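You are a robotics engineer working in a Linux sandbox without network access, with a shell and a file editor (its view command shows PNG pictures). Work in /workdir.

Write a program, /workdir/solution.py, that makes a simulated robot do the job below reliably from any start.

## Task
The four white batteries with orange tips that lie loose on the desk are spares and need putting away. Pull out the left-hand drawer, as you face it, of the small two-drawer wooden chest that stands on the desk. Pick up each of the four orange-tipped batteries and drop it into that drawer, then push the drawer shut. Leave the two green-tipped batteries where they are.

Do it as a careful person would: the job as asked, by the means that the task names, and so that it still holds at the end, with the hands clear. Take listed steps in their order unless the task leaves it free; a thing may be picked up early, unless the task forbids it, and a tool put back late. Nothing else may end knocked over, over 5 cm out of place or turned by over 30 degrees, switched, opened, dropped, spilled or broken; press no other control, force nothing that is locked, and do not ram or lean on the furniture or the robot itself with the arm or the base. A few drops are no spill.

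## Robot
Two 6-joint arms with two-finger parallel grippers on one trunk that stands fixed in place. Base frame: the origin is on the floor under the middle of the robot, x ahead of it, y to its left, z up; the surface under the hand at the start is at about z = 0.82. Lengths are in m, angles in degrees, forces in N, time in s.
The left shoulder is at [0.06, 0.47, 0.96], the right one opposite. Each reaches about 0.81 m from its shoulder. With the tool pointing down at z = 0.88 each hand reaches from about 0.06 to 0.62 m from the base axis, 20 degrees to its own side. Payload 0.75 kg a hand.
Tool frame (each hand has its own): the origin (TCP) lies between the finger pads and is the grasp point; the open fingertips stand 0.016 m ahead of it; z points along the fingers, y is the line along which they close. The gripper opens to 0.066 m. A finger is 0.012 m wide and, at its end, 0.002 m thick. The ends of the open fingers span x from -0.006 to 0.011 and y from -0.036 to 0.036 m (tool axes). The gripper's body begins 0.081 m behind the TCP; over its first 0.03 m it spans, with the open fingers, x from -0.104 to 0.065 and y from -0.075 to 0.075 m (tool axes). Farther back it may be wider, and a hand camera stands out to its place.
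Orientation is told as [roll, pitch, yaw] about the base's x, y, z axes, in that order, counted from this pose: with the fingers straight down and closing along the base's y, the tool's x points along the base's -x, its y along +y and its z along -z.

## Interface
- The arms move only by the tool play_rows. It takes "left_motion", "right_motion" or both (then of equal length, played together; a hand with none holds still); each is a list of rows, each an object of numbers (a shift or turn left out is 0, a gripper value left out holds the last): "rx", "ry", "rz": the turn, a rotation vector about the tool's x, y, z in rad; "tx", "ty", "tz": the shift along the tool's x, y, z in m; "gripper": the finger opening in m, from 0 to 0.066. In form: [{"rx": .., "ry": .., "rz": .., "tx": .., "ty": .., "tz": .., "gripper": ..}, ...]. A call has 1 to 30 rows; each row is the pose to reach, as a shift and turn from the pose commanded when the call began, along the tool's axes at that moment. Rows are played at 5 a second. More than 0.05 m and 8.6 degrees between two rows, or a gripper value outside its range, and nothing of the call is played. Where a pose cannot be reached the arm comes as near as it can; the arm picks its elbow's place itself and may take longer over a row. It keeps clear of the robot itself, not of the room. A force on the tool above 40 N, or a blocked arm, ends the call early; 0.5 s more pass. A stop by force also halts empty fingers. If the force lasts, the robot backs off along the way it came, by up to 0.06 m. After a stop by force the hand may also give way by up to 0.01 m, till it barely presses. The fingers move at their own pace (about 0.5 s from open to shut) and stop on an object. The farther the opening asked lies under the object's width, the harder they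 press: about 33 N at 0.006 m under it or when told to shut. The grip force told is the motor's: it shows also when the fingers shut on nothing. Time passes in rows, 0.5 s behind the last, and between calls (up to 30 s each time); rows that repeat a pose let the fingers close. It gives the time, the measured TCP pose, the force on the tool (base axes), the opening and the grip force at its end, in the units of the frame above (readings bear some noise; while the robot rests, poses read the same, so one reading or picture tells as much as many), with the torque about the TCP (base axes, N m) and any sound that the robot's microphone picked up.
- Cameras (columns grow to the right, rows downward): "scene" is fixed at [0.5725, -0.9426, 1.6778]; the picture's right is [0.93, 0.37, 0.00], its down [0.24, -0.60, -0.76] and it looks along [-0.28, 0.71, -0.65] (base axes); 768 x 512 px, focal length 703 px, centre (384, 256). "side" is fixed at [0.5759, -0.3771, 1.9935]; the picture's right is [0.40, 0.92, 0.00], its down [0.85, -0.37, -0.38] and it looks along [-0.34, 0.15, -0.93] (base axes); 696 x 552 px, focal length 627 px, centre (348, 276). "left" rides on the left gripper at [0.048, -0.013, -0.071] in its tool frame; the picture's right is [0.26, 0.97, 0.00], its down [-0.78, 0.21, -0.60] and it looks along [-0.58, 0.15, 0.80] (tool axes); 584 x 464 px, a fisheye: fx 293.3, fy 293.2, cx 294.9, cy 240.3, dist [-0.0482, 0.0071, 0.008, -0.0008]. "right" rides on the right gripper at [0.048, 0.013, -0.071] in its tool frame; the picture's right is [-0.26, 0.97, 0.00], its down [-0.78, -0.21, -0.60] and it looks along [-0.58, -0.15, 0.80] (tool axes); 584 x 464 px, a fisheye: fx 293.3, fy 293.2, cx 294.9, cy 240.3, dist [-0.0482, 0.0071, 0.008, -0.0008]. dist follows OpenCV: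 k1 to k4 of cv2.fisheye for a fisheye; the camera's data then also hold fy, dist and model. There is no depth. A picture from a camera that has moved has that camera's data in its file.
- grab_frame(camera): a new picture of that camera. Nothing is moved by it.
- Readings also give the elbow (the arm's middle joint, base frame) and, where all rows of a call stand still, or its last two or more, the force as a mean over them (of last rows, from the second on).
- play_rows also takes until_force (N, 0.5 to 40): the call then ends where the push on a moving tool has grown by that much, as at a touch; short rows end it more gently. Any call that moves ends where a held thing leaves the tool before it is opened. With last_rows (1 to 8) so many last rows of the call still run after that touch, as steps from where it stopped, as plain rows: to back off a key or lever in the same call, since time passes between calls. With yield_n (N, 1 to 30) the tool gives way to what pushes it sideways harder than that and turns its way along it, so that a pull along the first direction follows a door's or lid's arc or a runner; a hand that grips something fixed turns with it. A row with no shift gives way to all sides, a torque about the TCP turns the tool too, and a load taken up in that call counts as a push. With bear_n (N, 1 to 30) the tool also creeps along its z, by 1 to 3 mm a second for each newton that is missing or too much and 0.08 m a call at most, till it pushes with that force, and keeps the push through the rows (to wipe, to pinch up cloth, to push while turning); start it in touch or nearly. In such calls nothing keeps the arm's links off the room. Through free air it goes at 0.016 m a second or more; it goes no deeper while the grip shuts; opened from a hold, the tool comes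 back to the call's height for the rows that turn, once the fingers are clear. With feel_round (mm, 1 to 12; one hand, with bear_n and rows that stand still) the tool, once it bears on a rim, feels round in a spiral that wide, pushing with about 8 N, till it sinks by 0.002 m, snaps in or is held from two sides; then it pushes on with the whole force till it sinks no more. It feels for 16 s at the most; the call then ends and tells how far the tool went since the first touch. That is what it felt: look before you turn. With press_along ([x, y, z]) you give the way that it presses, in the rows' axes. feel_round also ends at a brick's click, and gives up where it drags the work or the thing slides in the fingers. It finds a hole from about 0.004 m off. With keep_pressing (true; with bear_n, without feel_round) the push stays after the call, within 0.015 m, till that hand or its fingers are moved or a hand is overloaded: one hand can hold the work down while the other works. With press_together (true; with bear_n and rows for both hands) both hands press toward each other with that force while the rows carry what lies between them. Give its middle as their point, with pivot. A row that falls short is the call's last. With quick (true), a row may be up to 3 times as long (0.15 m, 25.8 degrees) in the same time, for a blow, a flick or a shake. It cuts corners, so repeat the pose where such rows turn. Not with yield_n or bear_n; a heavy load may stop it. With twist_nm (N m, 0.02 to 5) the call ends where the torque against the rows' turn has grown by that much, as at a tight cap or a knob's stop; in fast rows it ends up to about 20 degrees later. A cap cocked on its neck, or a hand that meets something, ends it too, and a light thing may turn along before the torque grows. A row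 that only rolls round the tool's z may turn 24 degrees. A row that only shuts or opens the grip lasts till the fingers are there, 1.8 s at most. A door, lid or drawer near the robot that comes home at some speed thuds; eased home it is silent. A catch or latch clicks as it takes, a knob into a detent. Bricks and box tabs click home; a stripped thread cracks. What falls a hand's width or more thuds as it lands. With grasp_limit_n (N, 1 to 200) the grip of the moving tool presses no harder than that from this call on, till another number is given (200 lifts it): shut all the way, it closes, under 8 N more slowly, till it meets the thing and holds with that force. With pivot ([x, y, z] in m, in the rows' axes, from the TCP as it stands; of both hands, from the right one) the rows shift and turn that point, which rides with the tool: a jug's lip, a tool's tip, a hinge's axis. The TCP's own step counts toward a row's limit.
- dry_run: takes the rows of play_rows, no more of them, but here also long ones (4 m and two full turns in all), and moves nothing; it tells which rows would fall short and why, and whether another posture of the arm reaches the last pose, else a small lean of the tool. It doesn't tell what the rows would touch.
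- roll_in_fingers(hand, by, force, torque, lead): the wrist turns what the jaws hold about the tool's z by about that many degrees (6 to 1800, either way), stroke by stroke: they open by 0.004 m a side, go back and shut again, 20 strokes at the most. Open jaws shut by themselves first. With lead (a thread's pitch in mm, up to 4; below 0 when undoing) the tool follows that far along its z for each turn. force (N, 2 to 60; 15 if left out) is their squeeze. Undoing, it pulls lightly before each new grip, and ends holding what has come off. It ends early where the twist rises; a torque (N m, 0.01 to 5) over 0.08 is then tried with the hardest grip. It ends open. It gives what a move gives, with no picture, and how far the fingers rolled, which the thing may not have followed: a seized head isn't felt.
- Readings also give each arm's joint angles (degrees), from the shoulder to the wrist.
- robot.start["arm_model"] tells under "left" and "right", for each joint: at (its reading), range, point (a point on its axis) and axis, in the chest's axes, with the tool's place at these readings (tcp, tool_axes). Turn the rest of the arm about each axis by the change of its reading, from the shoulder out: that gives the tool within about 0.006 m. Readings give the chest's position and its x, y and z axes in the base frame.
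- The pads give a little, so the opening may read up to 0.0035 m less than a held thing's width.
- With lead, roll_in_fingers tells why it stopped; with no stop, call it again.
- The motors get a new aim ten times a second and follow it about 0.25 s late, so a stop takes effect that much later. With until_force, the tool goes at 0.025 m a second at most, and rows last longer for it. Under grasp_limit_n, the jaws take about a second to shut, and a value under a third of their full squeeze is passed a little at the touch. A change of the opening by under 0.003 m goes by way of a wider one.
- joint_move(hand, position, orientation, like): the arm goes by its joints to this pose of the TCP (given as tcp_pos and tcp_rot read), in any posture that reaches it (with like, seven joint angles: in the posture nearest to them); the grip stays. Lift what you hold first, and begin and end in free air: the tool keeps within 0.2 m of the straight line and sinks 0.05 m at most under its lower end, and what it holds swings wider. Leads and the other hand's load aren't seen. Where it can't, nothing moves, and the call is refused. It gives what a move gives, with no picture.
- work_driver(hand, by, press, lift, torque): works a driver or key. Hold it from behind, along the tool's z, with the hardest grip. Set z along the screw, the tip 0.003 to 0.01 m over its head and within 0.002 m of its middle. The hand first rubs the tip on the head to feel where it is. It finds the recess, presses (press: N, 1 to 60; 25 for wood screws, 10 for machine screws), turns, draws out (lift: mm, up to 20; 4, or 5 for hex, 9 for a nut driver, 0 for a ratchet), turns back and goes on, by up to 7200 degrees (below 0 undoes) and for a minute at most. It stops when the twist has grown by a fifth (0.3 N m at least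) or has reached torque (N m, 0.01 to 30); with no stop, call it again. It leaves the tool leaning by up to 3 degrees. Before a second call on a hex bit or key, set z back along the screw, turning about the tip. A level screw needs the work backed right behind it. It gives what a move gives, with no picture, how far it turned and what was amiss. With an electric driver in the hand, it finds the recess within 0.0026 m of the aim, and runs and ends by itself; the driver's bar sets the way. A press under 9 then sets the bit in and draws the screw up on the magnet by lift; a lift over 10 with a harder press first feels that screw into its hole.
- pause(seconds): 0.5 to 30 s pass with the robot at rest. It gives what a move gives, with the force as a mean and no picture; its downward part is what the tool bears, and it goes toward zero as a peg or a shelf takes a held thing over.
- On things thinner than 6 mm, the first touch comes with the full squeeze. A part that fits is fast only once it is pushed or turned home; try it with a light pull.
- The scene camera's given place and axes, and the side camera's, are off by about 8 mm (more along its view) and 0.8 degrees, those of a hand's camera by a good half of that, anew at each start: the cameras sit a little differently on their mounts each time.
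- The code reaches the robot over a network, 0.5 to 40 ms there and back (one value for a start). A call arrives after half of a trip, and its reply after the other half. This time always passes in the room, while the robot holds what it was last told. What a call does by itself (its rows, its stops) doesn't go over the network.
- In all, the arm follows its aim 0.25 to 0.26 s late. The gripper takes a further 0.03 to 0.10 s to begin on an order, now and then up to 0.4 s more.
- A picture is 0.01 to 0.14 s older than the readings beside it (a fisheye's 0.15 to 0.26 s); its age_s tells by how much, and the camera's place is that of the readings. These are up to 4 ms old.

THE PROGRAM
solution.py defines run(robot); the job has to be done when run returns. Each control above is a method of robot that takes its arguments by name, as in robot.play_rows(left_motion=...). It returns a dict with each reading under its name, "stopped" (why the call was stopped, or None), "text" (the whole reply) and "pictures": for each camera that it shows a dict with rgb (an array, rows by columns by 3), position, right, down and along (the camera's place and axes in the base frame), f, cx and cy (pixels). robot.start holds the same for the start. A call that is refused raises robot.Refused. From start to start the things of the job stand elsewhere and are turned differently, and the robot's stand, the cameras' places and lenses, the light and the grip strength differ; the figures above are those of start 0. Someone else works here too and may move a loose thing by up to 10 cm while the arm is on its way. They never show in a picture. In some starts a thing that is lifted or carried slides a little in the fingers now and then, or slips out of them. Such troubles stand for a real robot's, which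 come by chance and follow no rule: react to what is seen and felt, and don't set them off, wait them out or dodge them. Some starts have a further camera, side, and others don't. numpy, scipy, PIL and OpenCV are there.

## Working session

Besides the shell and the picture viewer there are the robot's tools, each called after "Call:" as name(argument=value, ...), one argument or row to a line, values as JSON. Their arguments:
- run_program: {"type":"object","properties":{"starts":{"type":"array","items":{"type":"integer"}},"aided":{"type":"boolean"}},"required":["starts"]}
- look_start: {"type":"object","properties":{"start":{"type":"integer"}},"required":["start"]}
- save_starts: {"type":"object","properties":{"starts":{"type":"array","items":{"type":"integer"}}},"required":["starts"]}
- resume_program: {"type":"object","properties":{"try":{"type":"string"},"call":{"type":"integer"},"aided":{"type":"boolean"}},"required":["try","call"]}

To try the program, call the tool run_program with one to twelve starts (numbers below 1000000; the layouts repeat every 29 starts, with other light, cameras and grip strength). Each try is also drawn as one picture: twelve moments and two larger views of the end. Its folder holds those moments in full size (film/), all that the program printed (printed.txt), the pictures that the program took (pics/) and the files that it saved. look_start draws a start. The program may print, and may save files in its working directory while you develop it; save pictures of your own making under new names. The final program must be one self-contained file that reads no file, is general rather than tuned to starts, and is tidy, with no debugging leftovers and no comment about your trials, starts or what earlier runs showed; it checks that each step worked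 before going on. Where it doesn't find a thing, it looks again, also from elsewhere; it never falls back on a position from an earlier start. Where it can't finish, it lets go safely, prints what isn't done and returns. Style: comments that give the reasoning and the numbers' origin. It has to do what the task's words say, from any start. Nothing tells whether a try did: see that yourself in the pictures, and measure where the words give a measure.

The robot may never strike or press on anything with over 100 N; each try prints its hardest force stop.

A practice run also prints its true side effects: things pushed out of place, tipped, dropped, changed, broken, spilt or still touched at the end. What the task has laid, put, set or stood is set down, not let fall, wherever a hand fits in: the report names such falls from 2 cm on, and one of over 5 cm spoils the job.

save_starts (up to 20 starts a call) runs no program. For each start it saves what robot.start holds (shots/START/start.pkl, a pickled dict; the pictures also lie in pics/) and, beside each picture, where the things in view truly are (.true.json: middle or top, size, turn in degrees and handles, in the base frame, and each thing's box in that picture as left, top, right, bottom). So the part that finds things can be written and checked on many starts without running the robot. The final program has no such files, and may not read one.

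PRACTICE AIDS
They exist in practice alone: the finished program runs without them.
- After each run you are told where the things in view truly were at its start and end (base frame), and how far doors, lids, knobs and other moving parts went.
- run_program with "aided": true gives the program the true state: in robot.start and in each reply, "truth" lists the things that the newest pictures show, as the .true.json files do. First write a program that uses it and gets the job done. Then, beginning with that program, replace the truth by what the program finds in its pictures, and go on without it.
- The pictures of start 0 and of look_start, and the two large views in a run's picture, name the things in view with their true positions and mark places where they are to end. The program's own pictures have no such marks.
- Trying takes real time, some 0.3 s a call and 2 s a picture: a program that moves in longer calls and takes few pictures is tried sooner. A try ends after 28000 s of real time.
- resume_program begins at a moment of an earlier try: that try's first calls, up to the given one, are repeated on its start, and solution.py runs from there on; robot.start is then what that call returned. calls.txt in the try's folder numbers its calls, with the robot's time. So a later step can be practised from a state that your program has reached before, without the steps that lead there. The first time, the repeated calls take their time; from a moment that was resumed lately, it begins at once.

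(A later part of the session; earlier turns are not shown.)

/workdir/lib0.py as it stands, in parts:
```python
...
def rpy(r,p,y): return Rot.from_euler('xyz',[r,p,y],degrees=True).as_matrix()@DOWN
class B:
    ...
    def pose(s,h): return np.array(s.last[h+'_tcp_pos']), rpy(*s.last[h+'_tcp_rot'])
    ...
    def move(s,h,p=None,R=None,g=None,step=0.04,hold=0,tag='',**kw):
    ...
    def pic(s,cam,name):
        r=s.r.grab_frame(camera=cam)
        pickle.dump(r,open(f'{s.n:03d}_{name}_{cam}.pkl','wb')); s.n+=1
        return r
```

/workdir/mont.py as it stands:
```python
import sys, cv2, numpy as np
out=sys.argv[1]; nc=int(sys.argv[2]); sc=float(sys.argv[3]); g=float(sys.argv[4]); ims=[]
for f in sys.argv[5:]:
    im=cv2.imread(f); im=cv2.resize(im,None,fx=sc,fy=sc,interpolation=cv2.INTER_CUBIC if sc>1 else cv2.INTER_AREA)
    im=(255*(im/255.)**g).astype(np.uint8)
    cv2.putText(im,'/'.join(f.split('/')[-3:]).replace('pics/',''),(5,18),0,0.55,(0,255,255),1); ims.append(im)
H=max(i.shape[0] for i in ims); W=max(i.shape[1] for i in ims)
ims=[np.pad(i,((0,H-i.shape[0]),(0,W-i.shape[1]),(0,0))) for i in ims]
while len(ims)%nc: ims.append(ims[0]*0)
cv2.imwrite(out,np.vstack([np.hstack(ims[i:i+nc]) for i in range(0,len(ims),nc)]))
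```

View /workdir/tmp/m1.png

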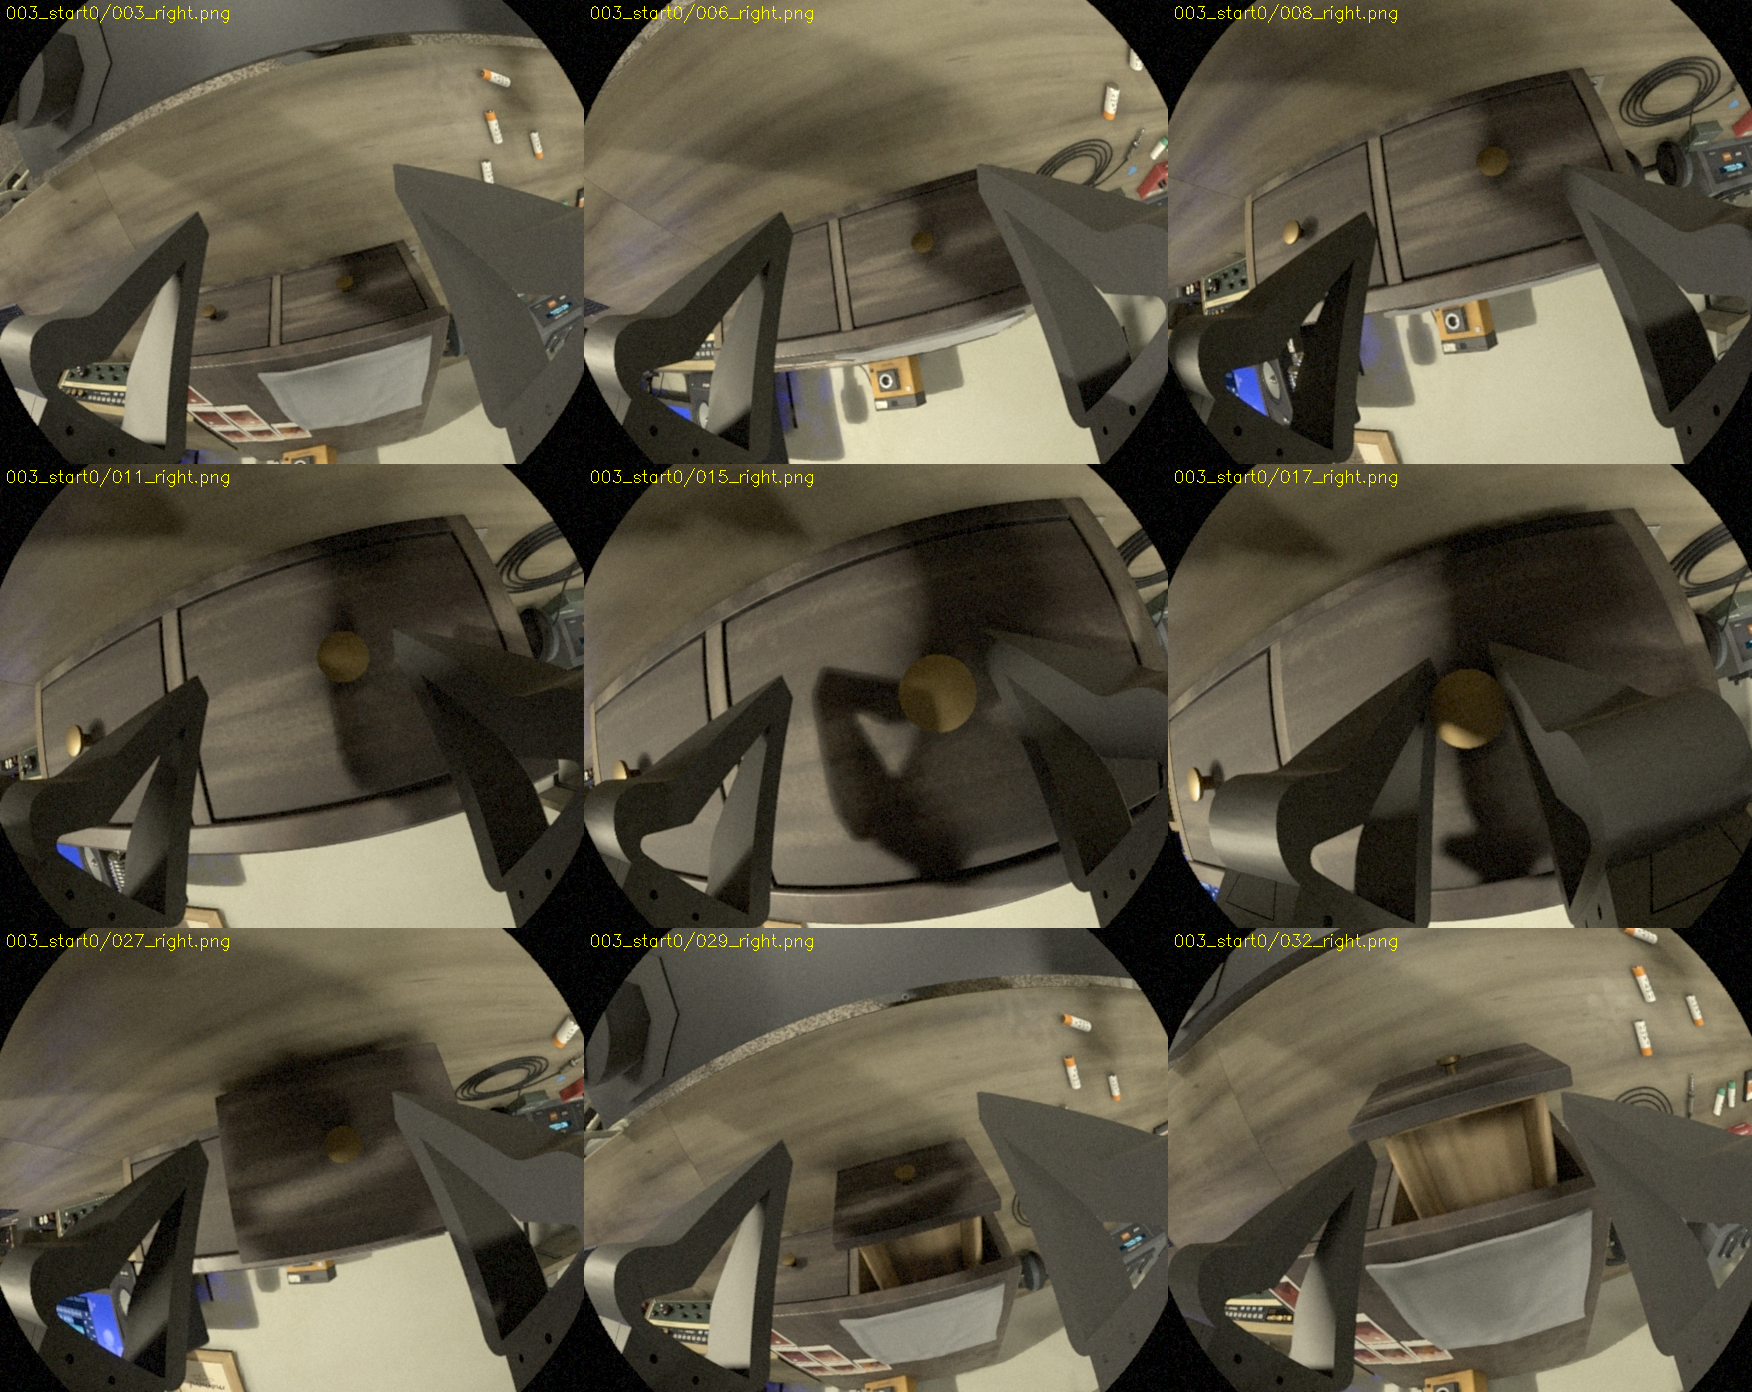

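View /workdir/tmp/m2.png

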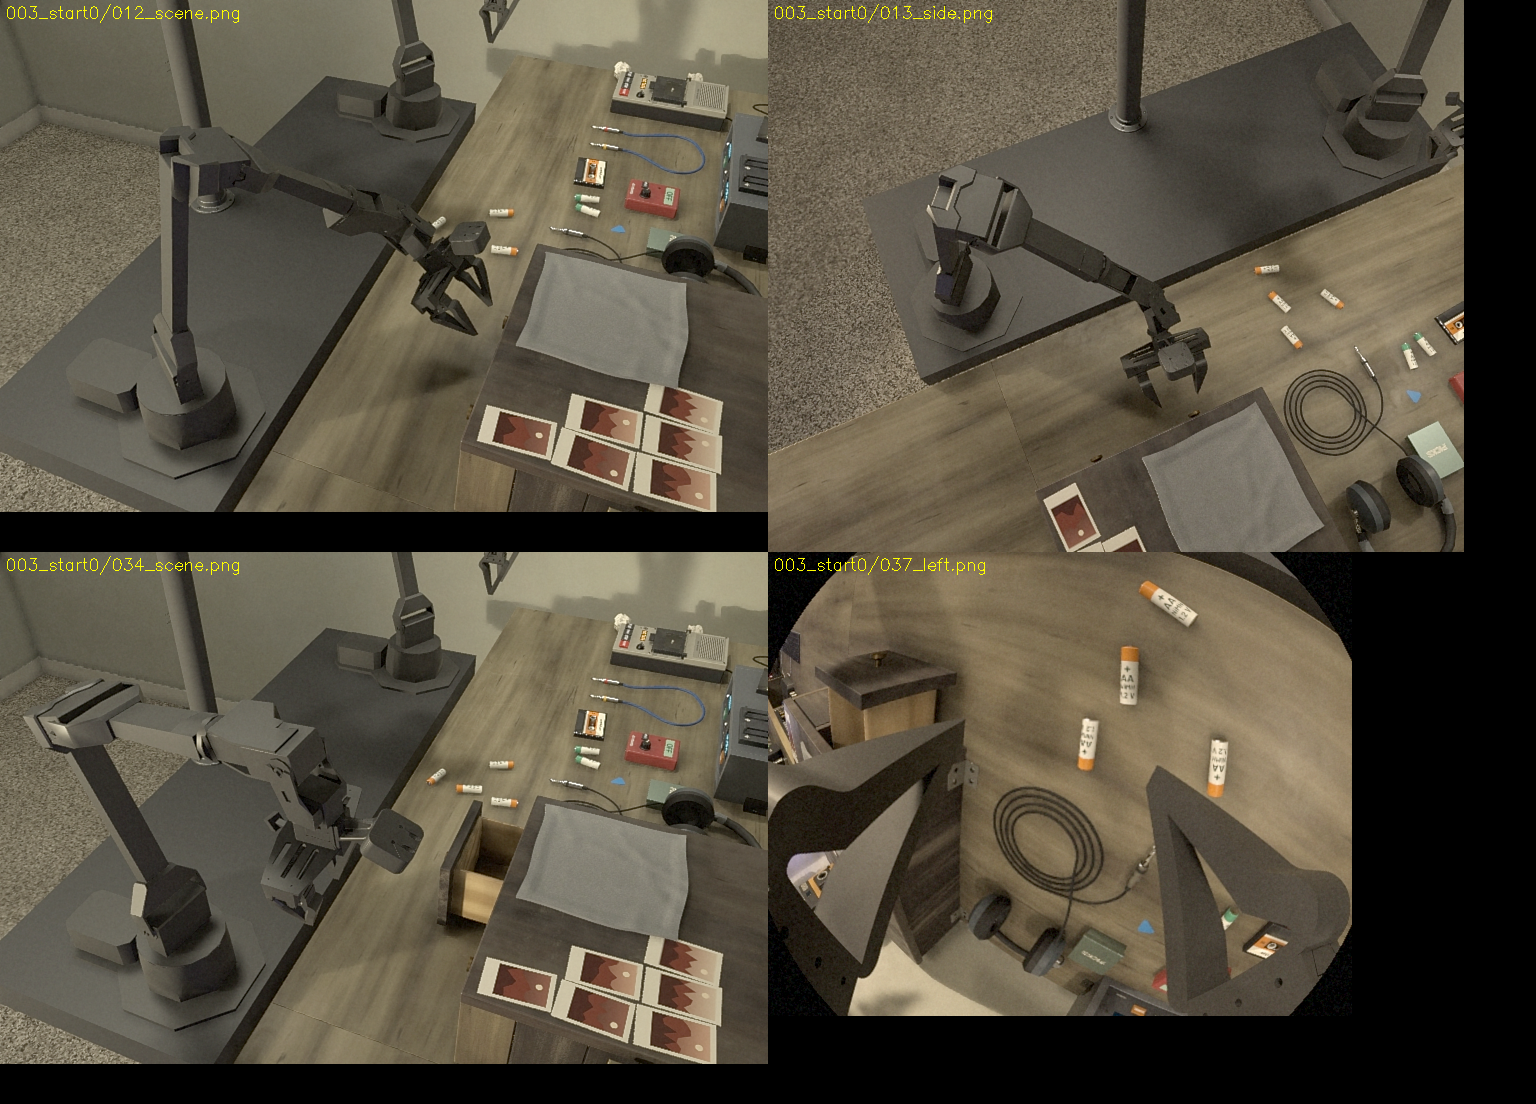

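```bash
cd /workdir; python3 -c "
import pickle
r=pickle.load(open('runs/003_start0/014_above2_right.pkl','rb'))
for t in r['truth']: print(t)
print({k:v for k,v in r['pictures']['right'].items() if k!='rgb'})
"
cat lib0.py > solution.py; cat >> solution.py <<'E'
def run(robot):
    b=B(robot)
    K=np.array([t for t in robot.start['truth'] if t['name']=='battery drawer'][0]['handles'][0])
    b.move('left',[0.27,0.40,1.14],rpy(0,0,0))
    b.move('right',[0.26,K[1],1.10],rpy(0,0,0))
    b.pic('right','top'); b.pic('scene','top'); b.pic('side','top')
    b.move('right',[0.27,K[1]-0.09,0.99],rpy(0,-35,0))
    b.pic('right','survey')
    R=rpy(0,-50,0); z=R[:,2]
    b.move('right',K-z*0.12,R)
    b.pic('right','pre12')
    b.move('right',K-z*0.05,R)
    b.pic('right','pre5'); b.pic('scene','pre5')
    b.move('right',K,R,step=0.01,until_force=15)
    b.pic('right','at')
    b.move('right',g=0.0,hold=3)
    b.pic('right','shut'); b.pic('scene','shut')
    for i in range(5):
        p,R1=b.pose('right')
        b.move('right',p+[-0.036,0,0],R1,step=0.008,yield_n=4,until_force=20)
        print([t for t in b.last['truth'] if t['name']=='battery drawer'])
        r=b.pic('right','pull')
        print([t['now'] for t in r['truth'] if t['name']=='battery drawer'])
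    b.pic('scene','pull'); b.pic('side','pull')
    b.move('right',g=0.066,hold=3)
    p,R1=b.pose('right')
    b.move('right',p-z*0.06,R)
    b.pic('right','back')
    b.move('right',[0.23,K[1],1.08],rpy(0,0,0))
    b.pic('right','above1')
    b.move('right',[0.34,K[1],1.08],rpy(0,0,0))
    b.pic('right','above2')
    b.move('right',[0.40,K[1],1.06],rpy(0,20,0))
    b.pic('right','above3')
    b.move('right',[0.40,K[1]-0.1,1.06],rpy(0,0,90))
    b.pic('right','above4')
    b.move('right',[0.3,-0.5,1.12],rpy(0,0,0))
    b.pic('scene','open'); b.pic('side','open')
    b.move('left',[0.36,0.2,1.0],rpy(0,-20,-90))
    b.pic('left','open')
    b.move('left',[0.36,0.1,1.05],rpy(0,-10,-90))
    b.pic('left','open')
    b.pic('scene','open'); b.pic('side','open')
E
```

```text
{'name': 'battery drawer', 'centre': [0.492, -0.173, 0.887], 'handles': [[0.356, -0.173, 0.897]], 'moves': 'slides', 'axis': [-1.0, 0.0, 0.0], 'now': 0.0956, 'shut_open': [0.0, 0.165]}
{'name': 'orange-tipped rechargeable cell', 'centre': [0.244, 0.104, 0.827], 'size': [0.014, 0.05, 0.014], 'yaw': -16.0, 'tilt': 0, 'foot_top_z': [0.82, 0.834]}
{'name': 'chest drawer', 'top': [0.535, -0.173, 0.856], 'size': [0.117, 0.284], 'yaw': -90.0}
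{'name': 'orange-tipped rechargeable cell', 'centre': [0.315, 0.094, 0.827], 'size': [0.014, 0.05, 0.014], 'yaw': -72.0, 'tilt': 0, 'foot_top_z': [0.82, 0.834]}
{'name': 'orange-tipped rechargeable cell', 'centre': [0.389, 0.08, 0.827], 'size': [0.014, 0.05, 0.014], 'yaw': 102.0, 'tilt': 0, 'foot_top_z': [0.82, 0.834]}
{'name': 'orange-tipped rechargeable cell', 'centre': [0.353, 0.193, 0.827], 'size': [0.014, 0.05, 0.014], 'yaw': 113.0, 'tilt': 0, 'foot_top_z': [0.82, 0.834]}
{'name': 'microfibre cloth', 'centre': [0.592, -0.192, 0.984], 'corners': [[0.695, -0.29, 0.985], [0.69, -0.086, 0.985], [0.484, -0.09, 0.984], [0.489, -0.295, 0.984]], 'top_z': 0.986, 'own_corners': [[0.484, -0.09, 0.984], [0.489, -0.295, 0.984], [0.695, -0.29, 0.985], [0.69, -0.086, 0.985]], 'lies_open': 1.0}
{'name': 'instant print', 'centre': [0.525, -0.428, 0.981], 'size': [0.054, 0.086, 0.0], 'yaw': -86.0, 'tilt': 0, 'foot_top_z': [0.981, 0.981]}
{'name': 'instant print', 'centre': [0.618, -0.372, 0.981], 'size': [0.054, 0.086, 0.0], 'yaw': -88.0, 'tilt': 0, 'foot_top_z': [0.981, 0.981]}
{'name': 'adapter drawer', 'centre': [0.588, -0.358, 0.887], 'handles': [[0.452, -0.358, 0.897]], 'moves': 'slides', 'axis': [-1.0, 0.0, 0.0], 'now': 0.0, 'shut_open': [0.0, 0.165]}
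{'name': 'instant print', 'centre': [0.615, -0.43, 0.981], 'size': [0.054, 0.086, 0.0], 'yaw': -92.0, 'tilt': 0, 'foot_top_z': [0.981, 0.981]}
{'name': 'instant print', 'centre': [0.705, -0.314, 0.981], 'size': [0.054, 0.086, 0.0], 'yaw': -93.0, 'tilt': 0, 'foot_top_z': [0.981, 0.982]}
{'name': 'orange cassette', 'centre': [0.495, 0.41, 0.825], 'size': [0.1, 0.064, 0.011], 'yaw': -85.0, 'tilt': 0, 'foot_top_z': [0.82, 0.831]}
{'name': 'green-tipped rechargeable cell', 'centre': [0.504, 0.308, 0.827], 'size': [0.014, 0.05, 0.014], 'yaw': -82.0, 'tilt': 23, 'foot_top_z': [0.817, 0.836]}
{'name': 'headphone cord', 'centre': [0.546, 0.077, 0.823], 'corners': [[0.664, 0.143, 0.862], [0.528, 0.182, 0.826], [0.465, 0.043, 0.822], [0.558, -0.006, 0.822]], 'top_z': 0.862}
{'name': 'green-tipped rechargeable cell', 'centre': [0.513, 0.268, 0.827], 'size': [0.014, 0.05, 0.014], 'yaw': -102.0, 'tilt': 23, 'foot_top_z': [0.817, 0.836]}
{'position': array([ 0.3138, -0.1594,  1.1488]), 'right': array([ 0.2614,  0.9652, -0.0011]), 'down': array([ 0.7807, -0.2107,  0.5883]), 'along': array([ 0.5676, -0.1546, -0.8087]), 'f': 293.3, 'cx': 294.9, 'cy': 240.3, 'fy': 293.2, 'dist': array([-0.0482,  0.0071,  0.008 , -0.0008]), 'model': 'fisheye', 'age_s': 0.19}
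```

Call:
run_program(
  starts=[3],
  aided=true,
)

```text
start 3: the program ran to its end; ended at 41 s after 49 calls; force stops 0; side effects: none; picture: runs/004_start3/film.png
truly, at the start (base frame, m): battery drawer middle [0.588, -0.073, 0.887], slid to 0.0 (shut 0.0, open 0.165); orange-tipped rechargeable cell middle [0.394, 0.158, 0.827], turned 180.0 degrees; orange-tipped rechargeable cell middle [0.28, 0.185, 0.827], turned -95.0 degrees; orange-tipped rechargeable cell middle [0.34, 0.233, 0.827], turned -50.0 degrees; orange-tipped rechargeable cell middle [0.249, 0.237, 0.827], turned -176.0 degrees; instant print middle [0.525, -0.328, 0.981], turned -86.0 degrees; headphone plug middle [0.5, 0.282, 0.826], turned -90.0 degrees; instant print middle [0.615, -0.33, 0.981], turned -92.0 degrees; microphone head middle [0.686, -0.535, 1.114], turned to 0.0 degrees (shut 0.0, open 45.0); headphone cord middle [0.546, 0.177, 0.823]; instant print middle [0.618, -0.272, 0.981], turned -88.0 degrees; ribbed chrome microphone middle [0.686, -0.536, 1.019], turned -78.0 degrees; green-tipped rechargeable cell middle [0.513, 0.368, 0.827], turned -102.0 degrees; green-tipped rechargeable cell middle [0.504, 0.408, 0.827], turned -82.0 degrees; input load knob middle [0.639, -0.525, 0.876], turned to 190.0 degrees (shut 0.0, open 270.0); microfibre cloth middle [0.592, -0.092, 0.984], its own corners [[0.484, 0.01, 0.984], [0.489, -0.194, 0.984], [0.695, -0.19, 0.985], [0.69, 0.014, 0.985]], 100% lying open
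truly, at the end (base frame, m): battery drawer middle [0.423, -0.073, 0.887], slid to 0.165 (shut 0.0, open 0.165); orange-tipped rechargeable cell middle [0.394, 0.158, 0.827], turned 180.0 degrees; chest drawer top [0.466, -0.073, 0.856], turned -90.0 degrees; orange-tipped rechargeable cell middle [0.28, 0.185, 0.827], turned -95.0 degrees; orange-tipped rechargeable cell middle [0.34, 0.233, 0.827], turned -50.0 degrees; orange-tipped rechargeable cell middle [0.249, 0.237, 0.827], turned -176.0 degrees; headphone cord middle [0.546, 0.177, 0.823]; microfibre cloth middle [0.592, -0.092, 0.984], its own corners [[0.484, 0.01, 0.984], [0.489, -0.194, 0.984], [0.695, -0.19, 0.985], [0.69, 0.014, 0.985]], 100% lying open; headphone plug middle [0.5, 0.282, 0.826], turned -90.0 degrees; instant print middle [0.525, -0.328, 0.981], turned -86.0 degrees; green-tipped rechargeable cell middle [0.513, 0.368, 0.827], turned -102.0 degrees; instant print middle [0.615, -0.33, 0.981], turned -92.0 degrees; microphone head middle [0.686, -0.535, 1.114], turned to 0.0 degrees (shut 0.0, open 45.0); guitar pick middle [0.578, 0.334, 0.821], turned -60.0 degrees; ribbed chrome microphone middle [0.686, -0.536, 1.019], turned -78.0 degrees; phantom power button middle [0.645, -0.552, 0.921], slid to -0.0 (shut 0.0, open 0.002)
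truly, parts that move: battery drawer slides from 0 (shut) to 165 (open) mm: 0 at the start, 0 to 165 on the way, 165 at the end; microphone head turns from 0 (shut) to 45 (open) degrees: 0 at the start, 0 to 0 on the way, 0 at the end; input load knob turns from 0 (shut) to 270 (open) degrees: 190 at the start, 190 to 190 on the way, 190 at the end; tempo knob turns from 0 (shut) to 270 (open) degrees: 68 at the start, 68 to 68 on the way, 68 at the end; adapter drawer slides from 0 (shut) to 165 (open) mm: 0 at the start, 0 to 0 on the way, 0 at the end; metronome start key slides from 0 (shut) to 2 (open) mm: -0 at the start, -0 to -0 on the way, -0 at the end; phantom power button slides from 0 (shut) to 2 (open) mm: -0 at the start, -0 to -0 on the way, -0 at the end
 [75.2, 23.8, 0.0, 105.6, -63.5, 57.7, 116.1] stop None []
     err mm [-1.1  0.3  0.5] deg [ 0.1 -0.1  0.1]
[{'name': 'battery drawer', 'centre': [0.45, -0.073, 0.887], 'handles': [[0.314, -0.073, 0.897]], 'moves': 'slides', 'axis': [-1.0, 0.0, 0.0], 'now': 0.1381, 'shut_open': [0.0, 0.165]}]
[0.1382]
 t 23.1 right [0.2923, -0.0817, 0.8945] [-1.0, -51.2, -0.6] F [22.3, 13.4, 0.9] w 0.0184 33.1 J [79.0, 22.9, 0.0, 107.3, -62.6, 60.1, 118.7] stop None []
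     err mm [ 9.1 -0.4  0.4] deg [ 0.1 -0.3  0.1]
[{'name': 'battery drawer', 'centre': [0.423, -0.073, 0.887], 'handles': [[0.287, -0.073, 0.897]], 'moves': 'slides', 'axis': [-1.0, 0.0, 0.0], 'now': 0.165, 'shut_open': [0.0, 0.165]}]
[0.165]
 t 25.8 right [0.2923, -0.0819, 0.8943] [-1.1, -51.1, -0.7] F [-1.9, -3.2, 0.0] w 0.0659 0.0 J [78.9, 23.0, 0.0, 107.1, -62.4, 60.2, 118.5] stop None []
     err mm [ 0.  -0.2 -0.2] deg [-0.1  0.1 -0.2]
 t 26.7 right [0.2302, -0.078, 0.9235] [-1.1, -49.6, 2.2] F [0.6, 4.2, -6.6] w 0.0659 0.1 J [87.3, 17.5, 0.0, 108.2, -56.6, 65.5, 116.0] stop None []
     err mm [-16.1   3.9  -9.4] deg [-0.7  0.4  1.4]
 t 28.7 right [0.2269, -0.0786, 1.0909] [1.4, -0.2, 0.4] F [-6.3, -13.4, -8.7] w 0.0659 0.1 J [66.7, 13.0, 0.0, 67.1, 0.4, 98.6, 66.4] stop None []
     err mm [-3.1 -5.6 10.9] deg [ 1.4 -0.2  0.4]
 t 29.9 right [0.3378, -0.072, 1.0821] [0.1, 0.5, -0.1] F [-12.7, -18.7, -12.4] w 0.0659 0.0 J [54.9, 29.6, 0.0, 42.8, 0.6, 107.8, 55.1] stop None []
     err mm [-2.2  1.   2.1] deg [ 0.1  0.5 -0.1]
 t 30.9 right [0.3661, -0.0723, 1.0732] [0.3, 8.7, 0.2] F [-6.2, -4.5, 0.3] w 0.0659 0.1 J [49.7, 46.8, 0.0, 13.4, 8.3, 124.9, 54.0] stop None []
     err mm [-33.9   0.7  13.2] deg [  0.3 -11.3   0.1]
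 t 33.9 right [0.402, -0.1709, 1.0451] [1.8, 1.1, 89.6] F [16.9, 15.3, 5.8] w 0.0659 0.1 J [41.1, 20.9, 0.0, 64.1, 0.3, 97.0, -48.6] stop None []
     err mm [  2.    2.1 -14.9] deg [-1.1  1.8 -0.4]
 t 36.9 right [0.2992, -0.5034, 1.1186] [1.8, -0.7, 0.5] F [8.8, -2.1, 3.8] w 0.0659 0.0 J [-9.5, -21.5, 0.0, 100.5, 1.9, 100.6, -9.7] stop None []
     err mm [-0.8 -3.4 -1.4] deg [ 1.8 -0.7  0.5]
 t 39.9 left [0.3566, 0.2001, 1.0018] [-0.1, -19.6, -89.6] F [-11.8, 8.4, -4.2] w 0.0659 0.2 J [34.4, 1.5, 0.0, 101.7, 17.5, 66.5, -60.9] stop None []
     err mm [-3.4  0.1  1.8] deg [0.4 0.1 0.4]
 t 41.0 left [0.3613, 0.1014, 1.0534] [0.6, -10.4, -90.3] F [-13.2, 14.9, -8.9] w 0.0659 0.1 J [48.0, 17.9, 0.0, 67.8, 6.5, 86.3, -42.3] stop None []
     err mm [1.3 1.4 3.4] deg [-0.4 -0.6 -0.2]
```

```bash
cd /workdir; cut -c1-260 runs/004_start3/printed.txt | head -42; ls runs/004_start3/pics/*.png; P=runs/004_start3/pics; python3 mont.py tmp/m1.png 3 1 0.7 $(ls $P/*right.png | tail -5) $(ls $P/*left.png | tail -2) $(ls $P/*right.png | head -4 | tail -2);  python3 mont.py tmp/m2.png 2 1 0.7 $(ls $P/*scene.png | tail -5) $(ls $P/*side.png | tail -1)
```

```text
 t 1.8 left [0.2725, 0.4002, 1.1374] [-0.2, 0.4, -0.2] F [10.5, -2.9, 10.8] w 0.0659 0.1 J [17.9, -23.4, 0.0, 98.3, 0.3, 105.5, 17.8] stop None []
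     err mm [ 2.5  0.2 -2.6] deg [-0.2  0.4 -0.2]
 t 4.5 right [0.2572, -0.0746, 1.0963] [-0.6, 0.1, 0.0] F [-7.3, -15.6, -10.4] w 0.0659 0.1 J [63.6, 18.6, 0.0, 57.7, -0.2, 104.2, 63.5] stop None []
     err mm [-2.8 -1.6 -3.7] deg [-0.6  0.1  0. ]
 t 6.2 right [0.2735, -0.1588, 0.9835] [-1.2, -34.3, 0.1] F [4.3, 13.2, 0.0] w 0.0659 0.0 J [72.2, -1.3, 0.0, 113.4, -37.5, 63.1, 88.5] stop None []
     err mm [ 3.5  4.2 -6.5] deg [-1.   0.7 -0.6]
 t 7.5 right [0.3545, -0.0743, 0.9852] [0.9, -50.5, -0.3] F [-6.0, -12.2, 0.7] w 0.0659 0.1 J [70.4, 16.4, 0.0, 96.8, -56.5, 60.0, 97.3] stop None []
     err mm [-5.6 -1.3 11.1] deg [ 0.6 -0.5  0.4]
 t 8.7 right [0.4188, -0.0742, 0.9323] [0.3, -50.1, 0.0] F [-8.0, -12.1, 1.1] w 0.0659 0.1 J [62.5, 25.4, 0.0, 93.5, -60.2, 51.3, 98.1] stop None []
     err mm [ 5.1 -1.2  3.2] deg [ 0.2 -0.1  0.2]
 t 11.2 right [0.4502, -0.0725, 0.8949] [0.1, -50.1, -0.4] F [-9.4, -12.0, 3.1] w 0.0659 0.1 J [59.2, 32.0, 0.0, 90.2, -63.1, 47.8, 100.3] stop None []
     err mm [-1.8  0.5 -2.1] deg [ 0.1 -0.1 -0.3]
 t 13.0 right [0.4558, -0.0817, 0.8923] [-0.4, -49.8, -1.8] F [-8.3, -14.8, 5.3] w 0.0184 33.0 J [58.3, 32.2, 0.0, 90.3, -62.7, 48.5, 100.6] stop None []
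     err mm [ 5.6 -9.2 -2.6] deg [-0.3  0.3 -1.8]
 t 15.1 right [0.4282, -0.0821, 0.8928] [-0.6, -50.8, -1.2] F [10.2, 4.1, 3.1] w 0.0184 33.2 J [61.5, 29.9, 0.0, 94.9, -65.1, 49.8, 105.4] stop None []
     err mm [ 8.4 -0.4  0.5] deg [-0.2 -1.   0.4]
[{'name': 'battery drawer', 'centre': [0.56, -0.073, 0.887], 'handles': [[0.424, -0.073, 0.897]], 'moves': 'slides', 'axis': [-1.0, 0.0, 0.0], 'now': 0.0278, 'shut_open': [0.0, 0.165]}]
[0.0279]
 t 17.1 right [0.3921, -0.0817, 0.8934] [-0.7, -50.9, -1.0] F [7.9, 3.4, 3.5] w 0.0184 33.2 J [65.7, 27.4, 0.0, 99.3, -65.4, 52.1, 109.5] stop None []
     err mm [-0.1  0.4  0.6] deg [-0.1 -0.1  0.1]
[{'name': 'battery drawer', 'centre': [0.523, -0.073, 0.887], 'handles': [[0.388, -0.073, 0.897]], 'moves': 'slides', 'axis': [-1.0, 0.0, 0.0], 'now': 0.0645, 'shut_open': [0.0, 0.165]}]
[0.0645]
 t 19.1 right [0.3563, -0.0816, 0.8936] [-1.2, -50.8, -0.6] F [7.3, 2.6, 2.6] w 0.0184 32.8 J [70.2, 25.5, 0.0, 102.7, -64.5, 54.9, 112.6] stop None []
     err mm [0.2 0.1 0.2] deg [-0.3  0.1  0. ]
[{'name': 'battery drawer', 'centre': [0.487, -0.073, 0.887], 'handles': [[0.351, -0.073, 0.897]], 'moves': 'slides', 'axis': [-1.0, 0.0, 0.0], 'now': 0.1007, 'shut_open': [0.0, 0.165]}]
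[0.1008]
 t 21.1 right [0.3192, -0.0813, 0.8941] [-1.1, -50.9, -0.6] F [5.5, 3.4, 3.3] w 0.0184 32.4 J [75.2, 23.8, 0.0, 105.6, -63.5, 57.7, 116.1] stop None []
     err mm [-1.1  0.3  0.5] deg [ 0.1 -0.1  0.1]
[{'name': 'battery drawer', 'centre': [0.45, -0.073, 0.887], 'handles': [[0.314, -0.073, 0.897]], 'moves': 'slides', 'axis': [-1.0, 0.0, 0.0], 'now': 0.1381, 'shut_open': [0.0, 0.165]}]
[0.1382]
 t 23.1 right [0.2923, -0.0817, 0.8945] [-1.0, -51.2, -0.6] F [22.3, 13.4, 0.9] w 0.0184 33.1 J [79.0, 22.9, 0.0, 107.3, -62.6, 60.1, 118.7] stop None []
     err mm [ 9.1 -0.4  0.4] deg [ 0.1 -0.3  0.1]
[{'name': 'battery drawer', 'centre': [0.423, -0.073, 0.887], 'handles': [[0.287, -0.073, 0.897]], 'moves': 'slides', 'axis': [-1.0, 0.0, 0.0], 'now': 0.165, 'shut_open': [0.0, 0.165]}]
[0.165]
 t 25.8 right [0.2923, -0.0819, 0.8943] [-1.1, -51.1, -0.7] F [-1.9, -3.2, 0.0] w 0.0659 0.0 J [78.9, 23.0, 0.0, 107.1, -62.4, 60.2, 118.5] stop None []
     err mm [ 0.  -0.2 -0.2] deg [-0.1  0.1 -0.2]
 t 26.7 right [0.2302, -0.078, 0.9235] [-1.1, -49.6, 2.2] F [0.6, 4.2, -6.6] w 0.0659 0.1 J [87.3, 17.5, 0.0, 108.2, -56.6, 65.5, 116.0] stop None []
     err mm [-16.1   3.9  -9.4] deg [-0.7  0.4  1.4]
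 t 28.7 right [0.2269, -0.0786, 1.0909] [1.4, -0.2, 0.4] F [-6.3, -13.4, -8.7] w 0.0659 0.1 J [66.7, 13.0, 0.0, 67.1, 0.4, 98.6, 66.4] stop None []
     err mm [-3.1 -5.6 10.9] deg [ 1.4 -0.2  0.4]
 t 29.9 right [0.3378, -0.072, 1.0821] [0.1, 0.5, -0.1] F [-12.7, -18.7, -12.4] w 0.0659 0.0 J [54.9, 29.6, 0.0, 42.8, 0.6, 107.8, 55.1] stop None []
     err mm [-2.2  1.   2.1] deg [ 0.1  0.5 -0.1]
runs/004_start3/pics/000_left.png
runs/004_start3/pics/000_right.png
runs/004_start3/pics/000_scene.png
runs/004_start3/pics/000_side.png
runs/004_start3/pics/003_right.png
runs/004_start3/pics/004_scene.png
runs/004_start3/pics/005_side.png
runs/004_start3/pics/007_right.png
runs/004_start3/pics/009_right.png
runs/004_start3/pics/011_right.png
runs/004_start3/pics/012_scene.png
runs/004_start3/pics/014_right.png
runs/004_start3/pics/016_right.png
runs/004_start3/pics/017_scene.png
runs/004_start3/pics/019_right.png
runs/004_start3/pics/021_right.png
runs/004_start3/pics/024_right.png
runs/004_start3/pics/026_right.png
runs/004_start3/pics/028_right.png
runs/004_start3/pics/029_scene.png
runs/004_start3/pics/030_side.png
runs/004_start3/pics/033_right.png
runs/004_start3/pics/036_right.png
runs/004_start3/pics/038_right.png
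runs/004_start3/pics/040_right.png
runs/004_start3/pics/043_right.png
runs/004_start3/pics/045_scene.png
runs/004_start3/pics/046_side.png
runs/004_start3/pics/048_left.png
runs/004_start3/pics/050_left.png
runs/004_start3/pics/051_scene.png
runs/004_start3/pics/052_side.png
```

View /workdir/tmp/m1.png

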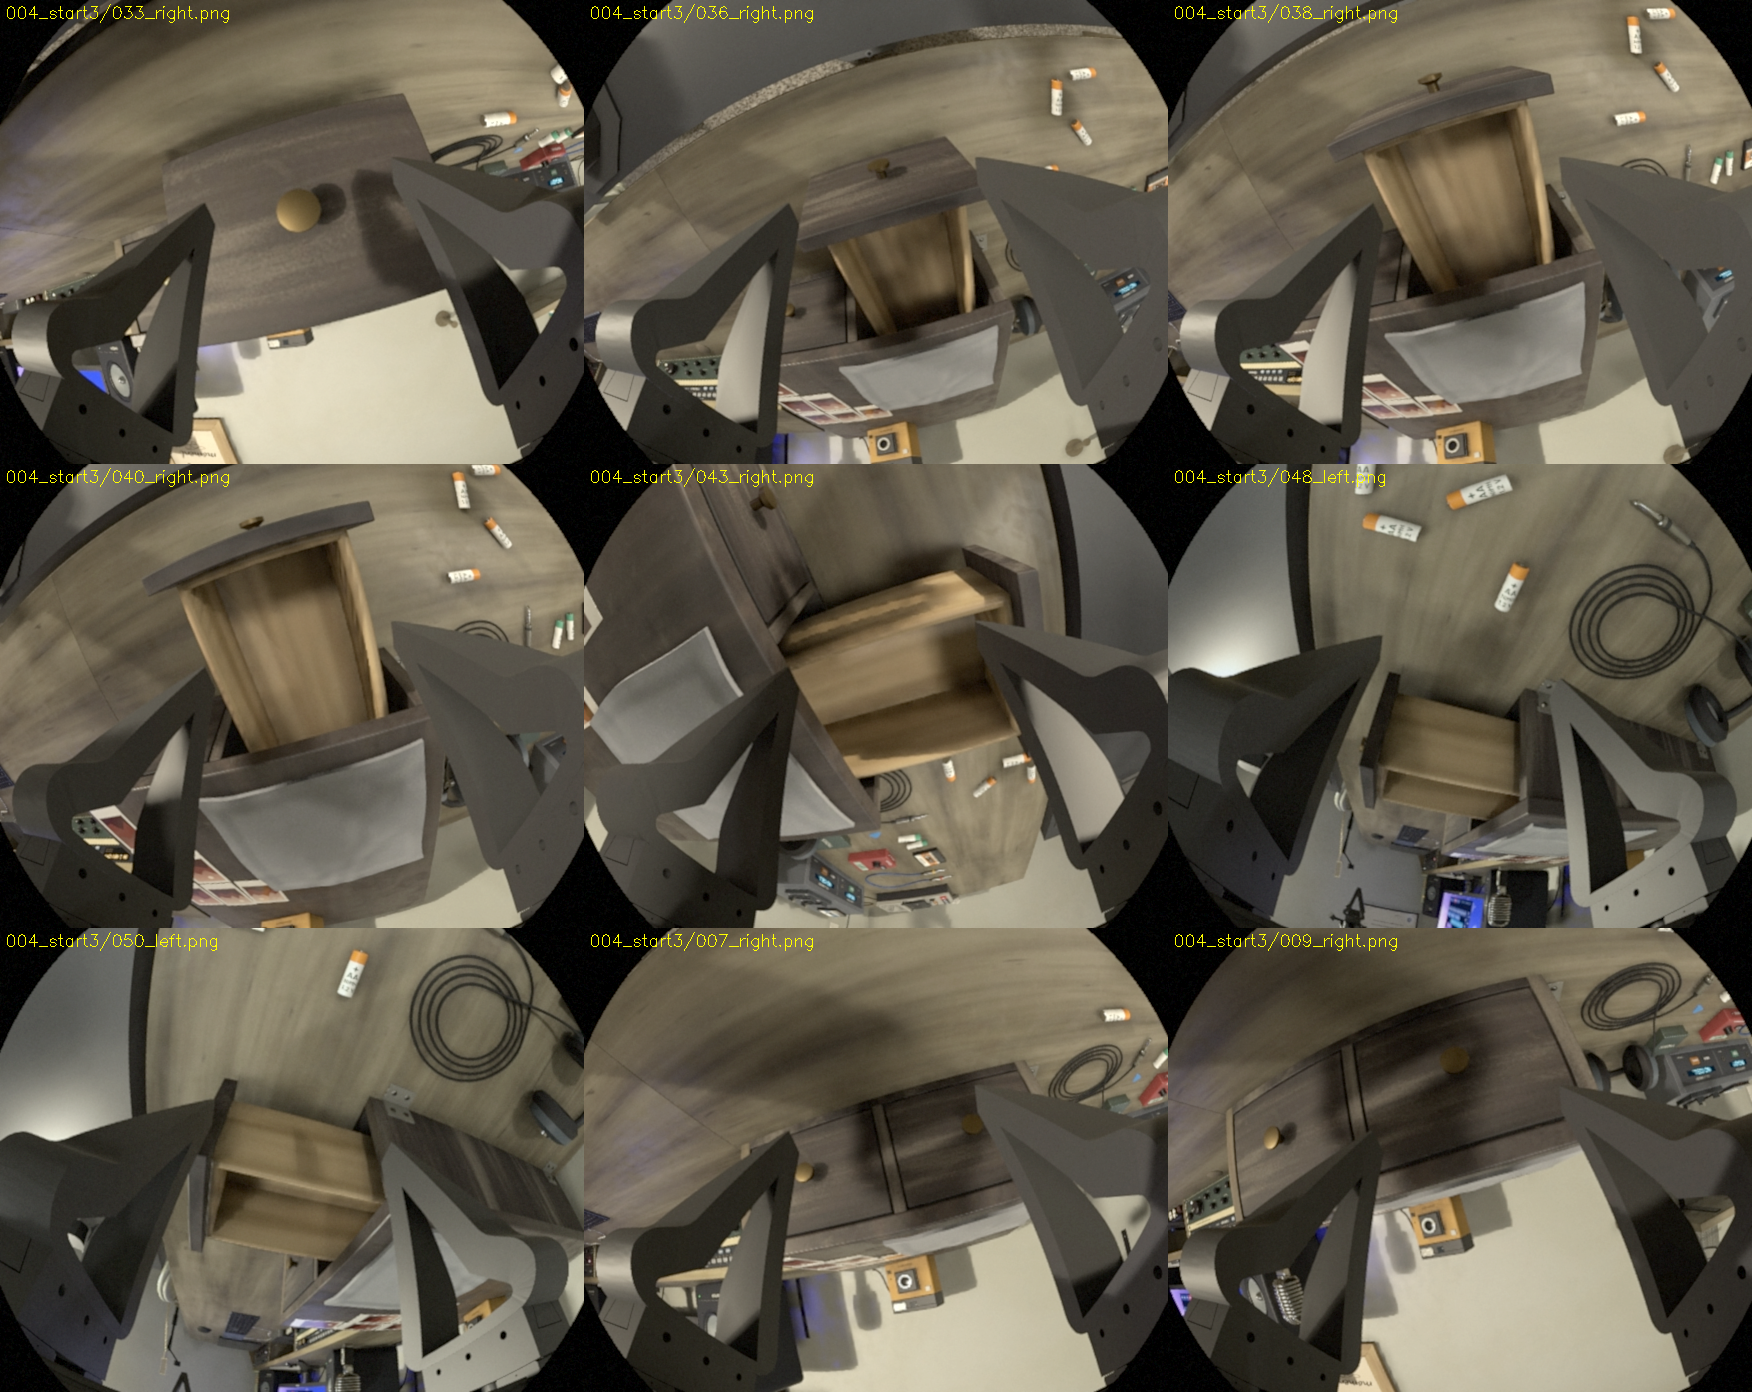

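View /workdir/tmp/m2.png

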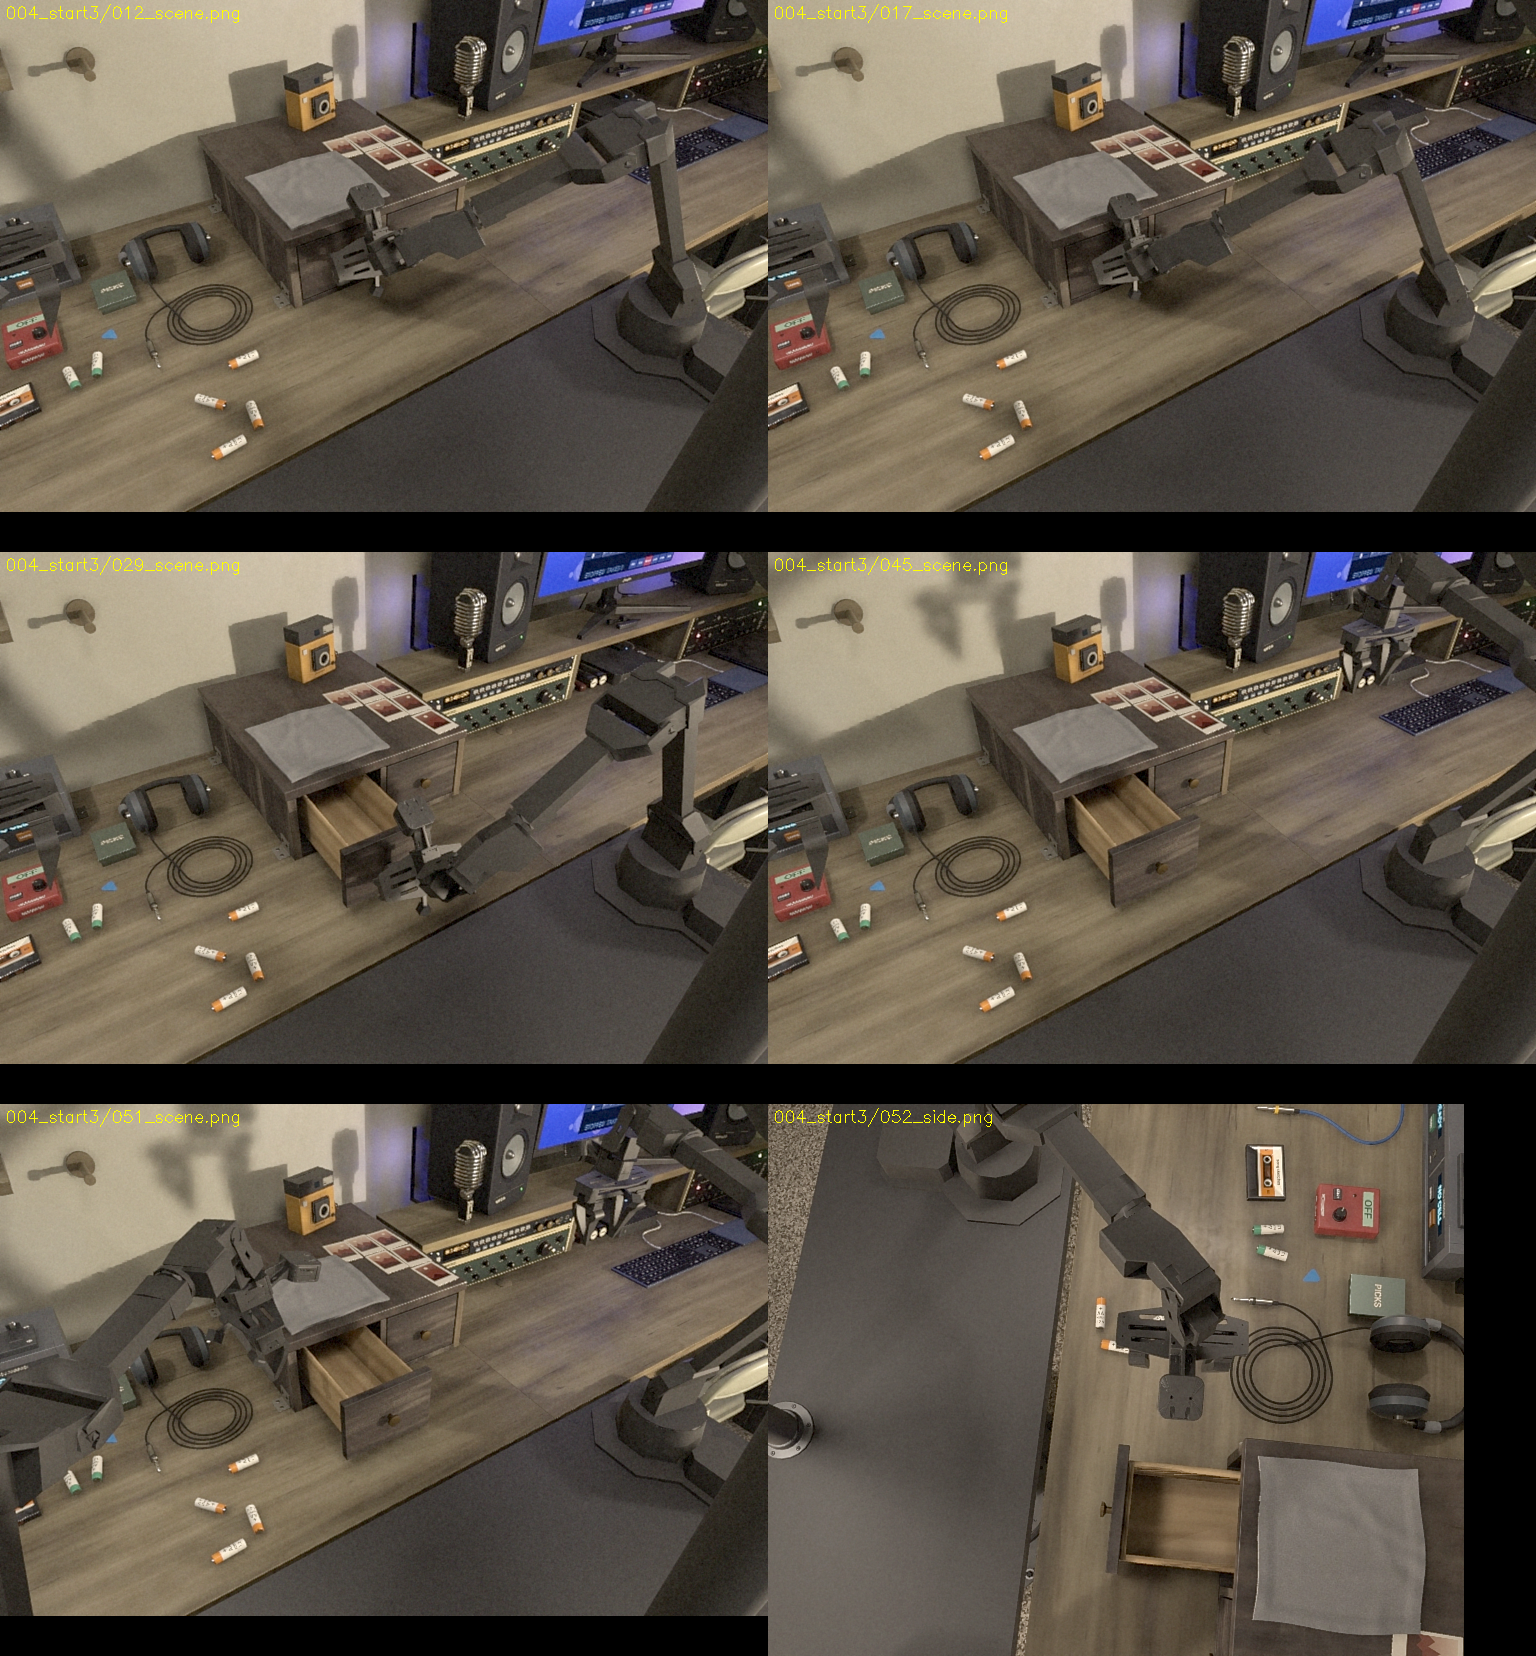

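```bash
cd /workdir; cat > gridcrop.py <<'E'
import sys, cv2, numpy as np
f=sys.argv[1]; x0,y0,x1,y1=map(int,sys.argv[2:6]); sc=int(sys.argv[6]); g=float(sys.argv[7]); out=sys.argv[8]
im=cv2.imread(f)[y0:y1,x0:x1]
im=cv2.resize(im,None,fx=sc,fy=sc,interpolation=cv2.INTER_CUBIC)
im=(255*(im/255.)**g).clip(0,255).astype(np.uint8)
cv2.imwrite(out,im)
E
P=runs/004_start3/pics; python3 gridcrop.py $P/009_right.png 20 20 470 340 3 0.5 tmp/c1.png; python3 gridcrop.py $P/045_scene.png 180 100 480 380 4 0.6 tmp/c2.png;  python3 gridcrop.py $P/040_right.png 120 20 480 360 3 0.6 tmp/c3.png; python3 gridcrop.py $P/052_side.png 300 300 560 520 5 0.6 tmp/c4.png
```

```text
(no output)
```

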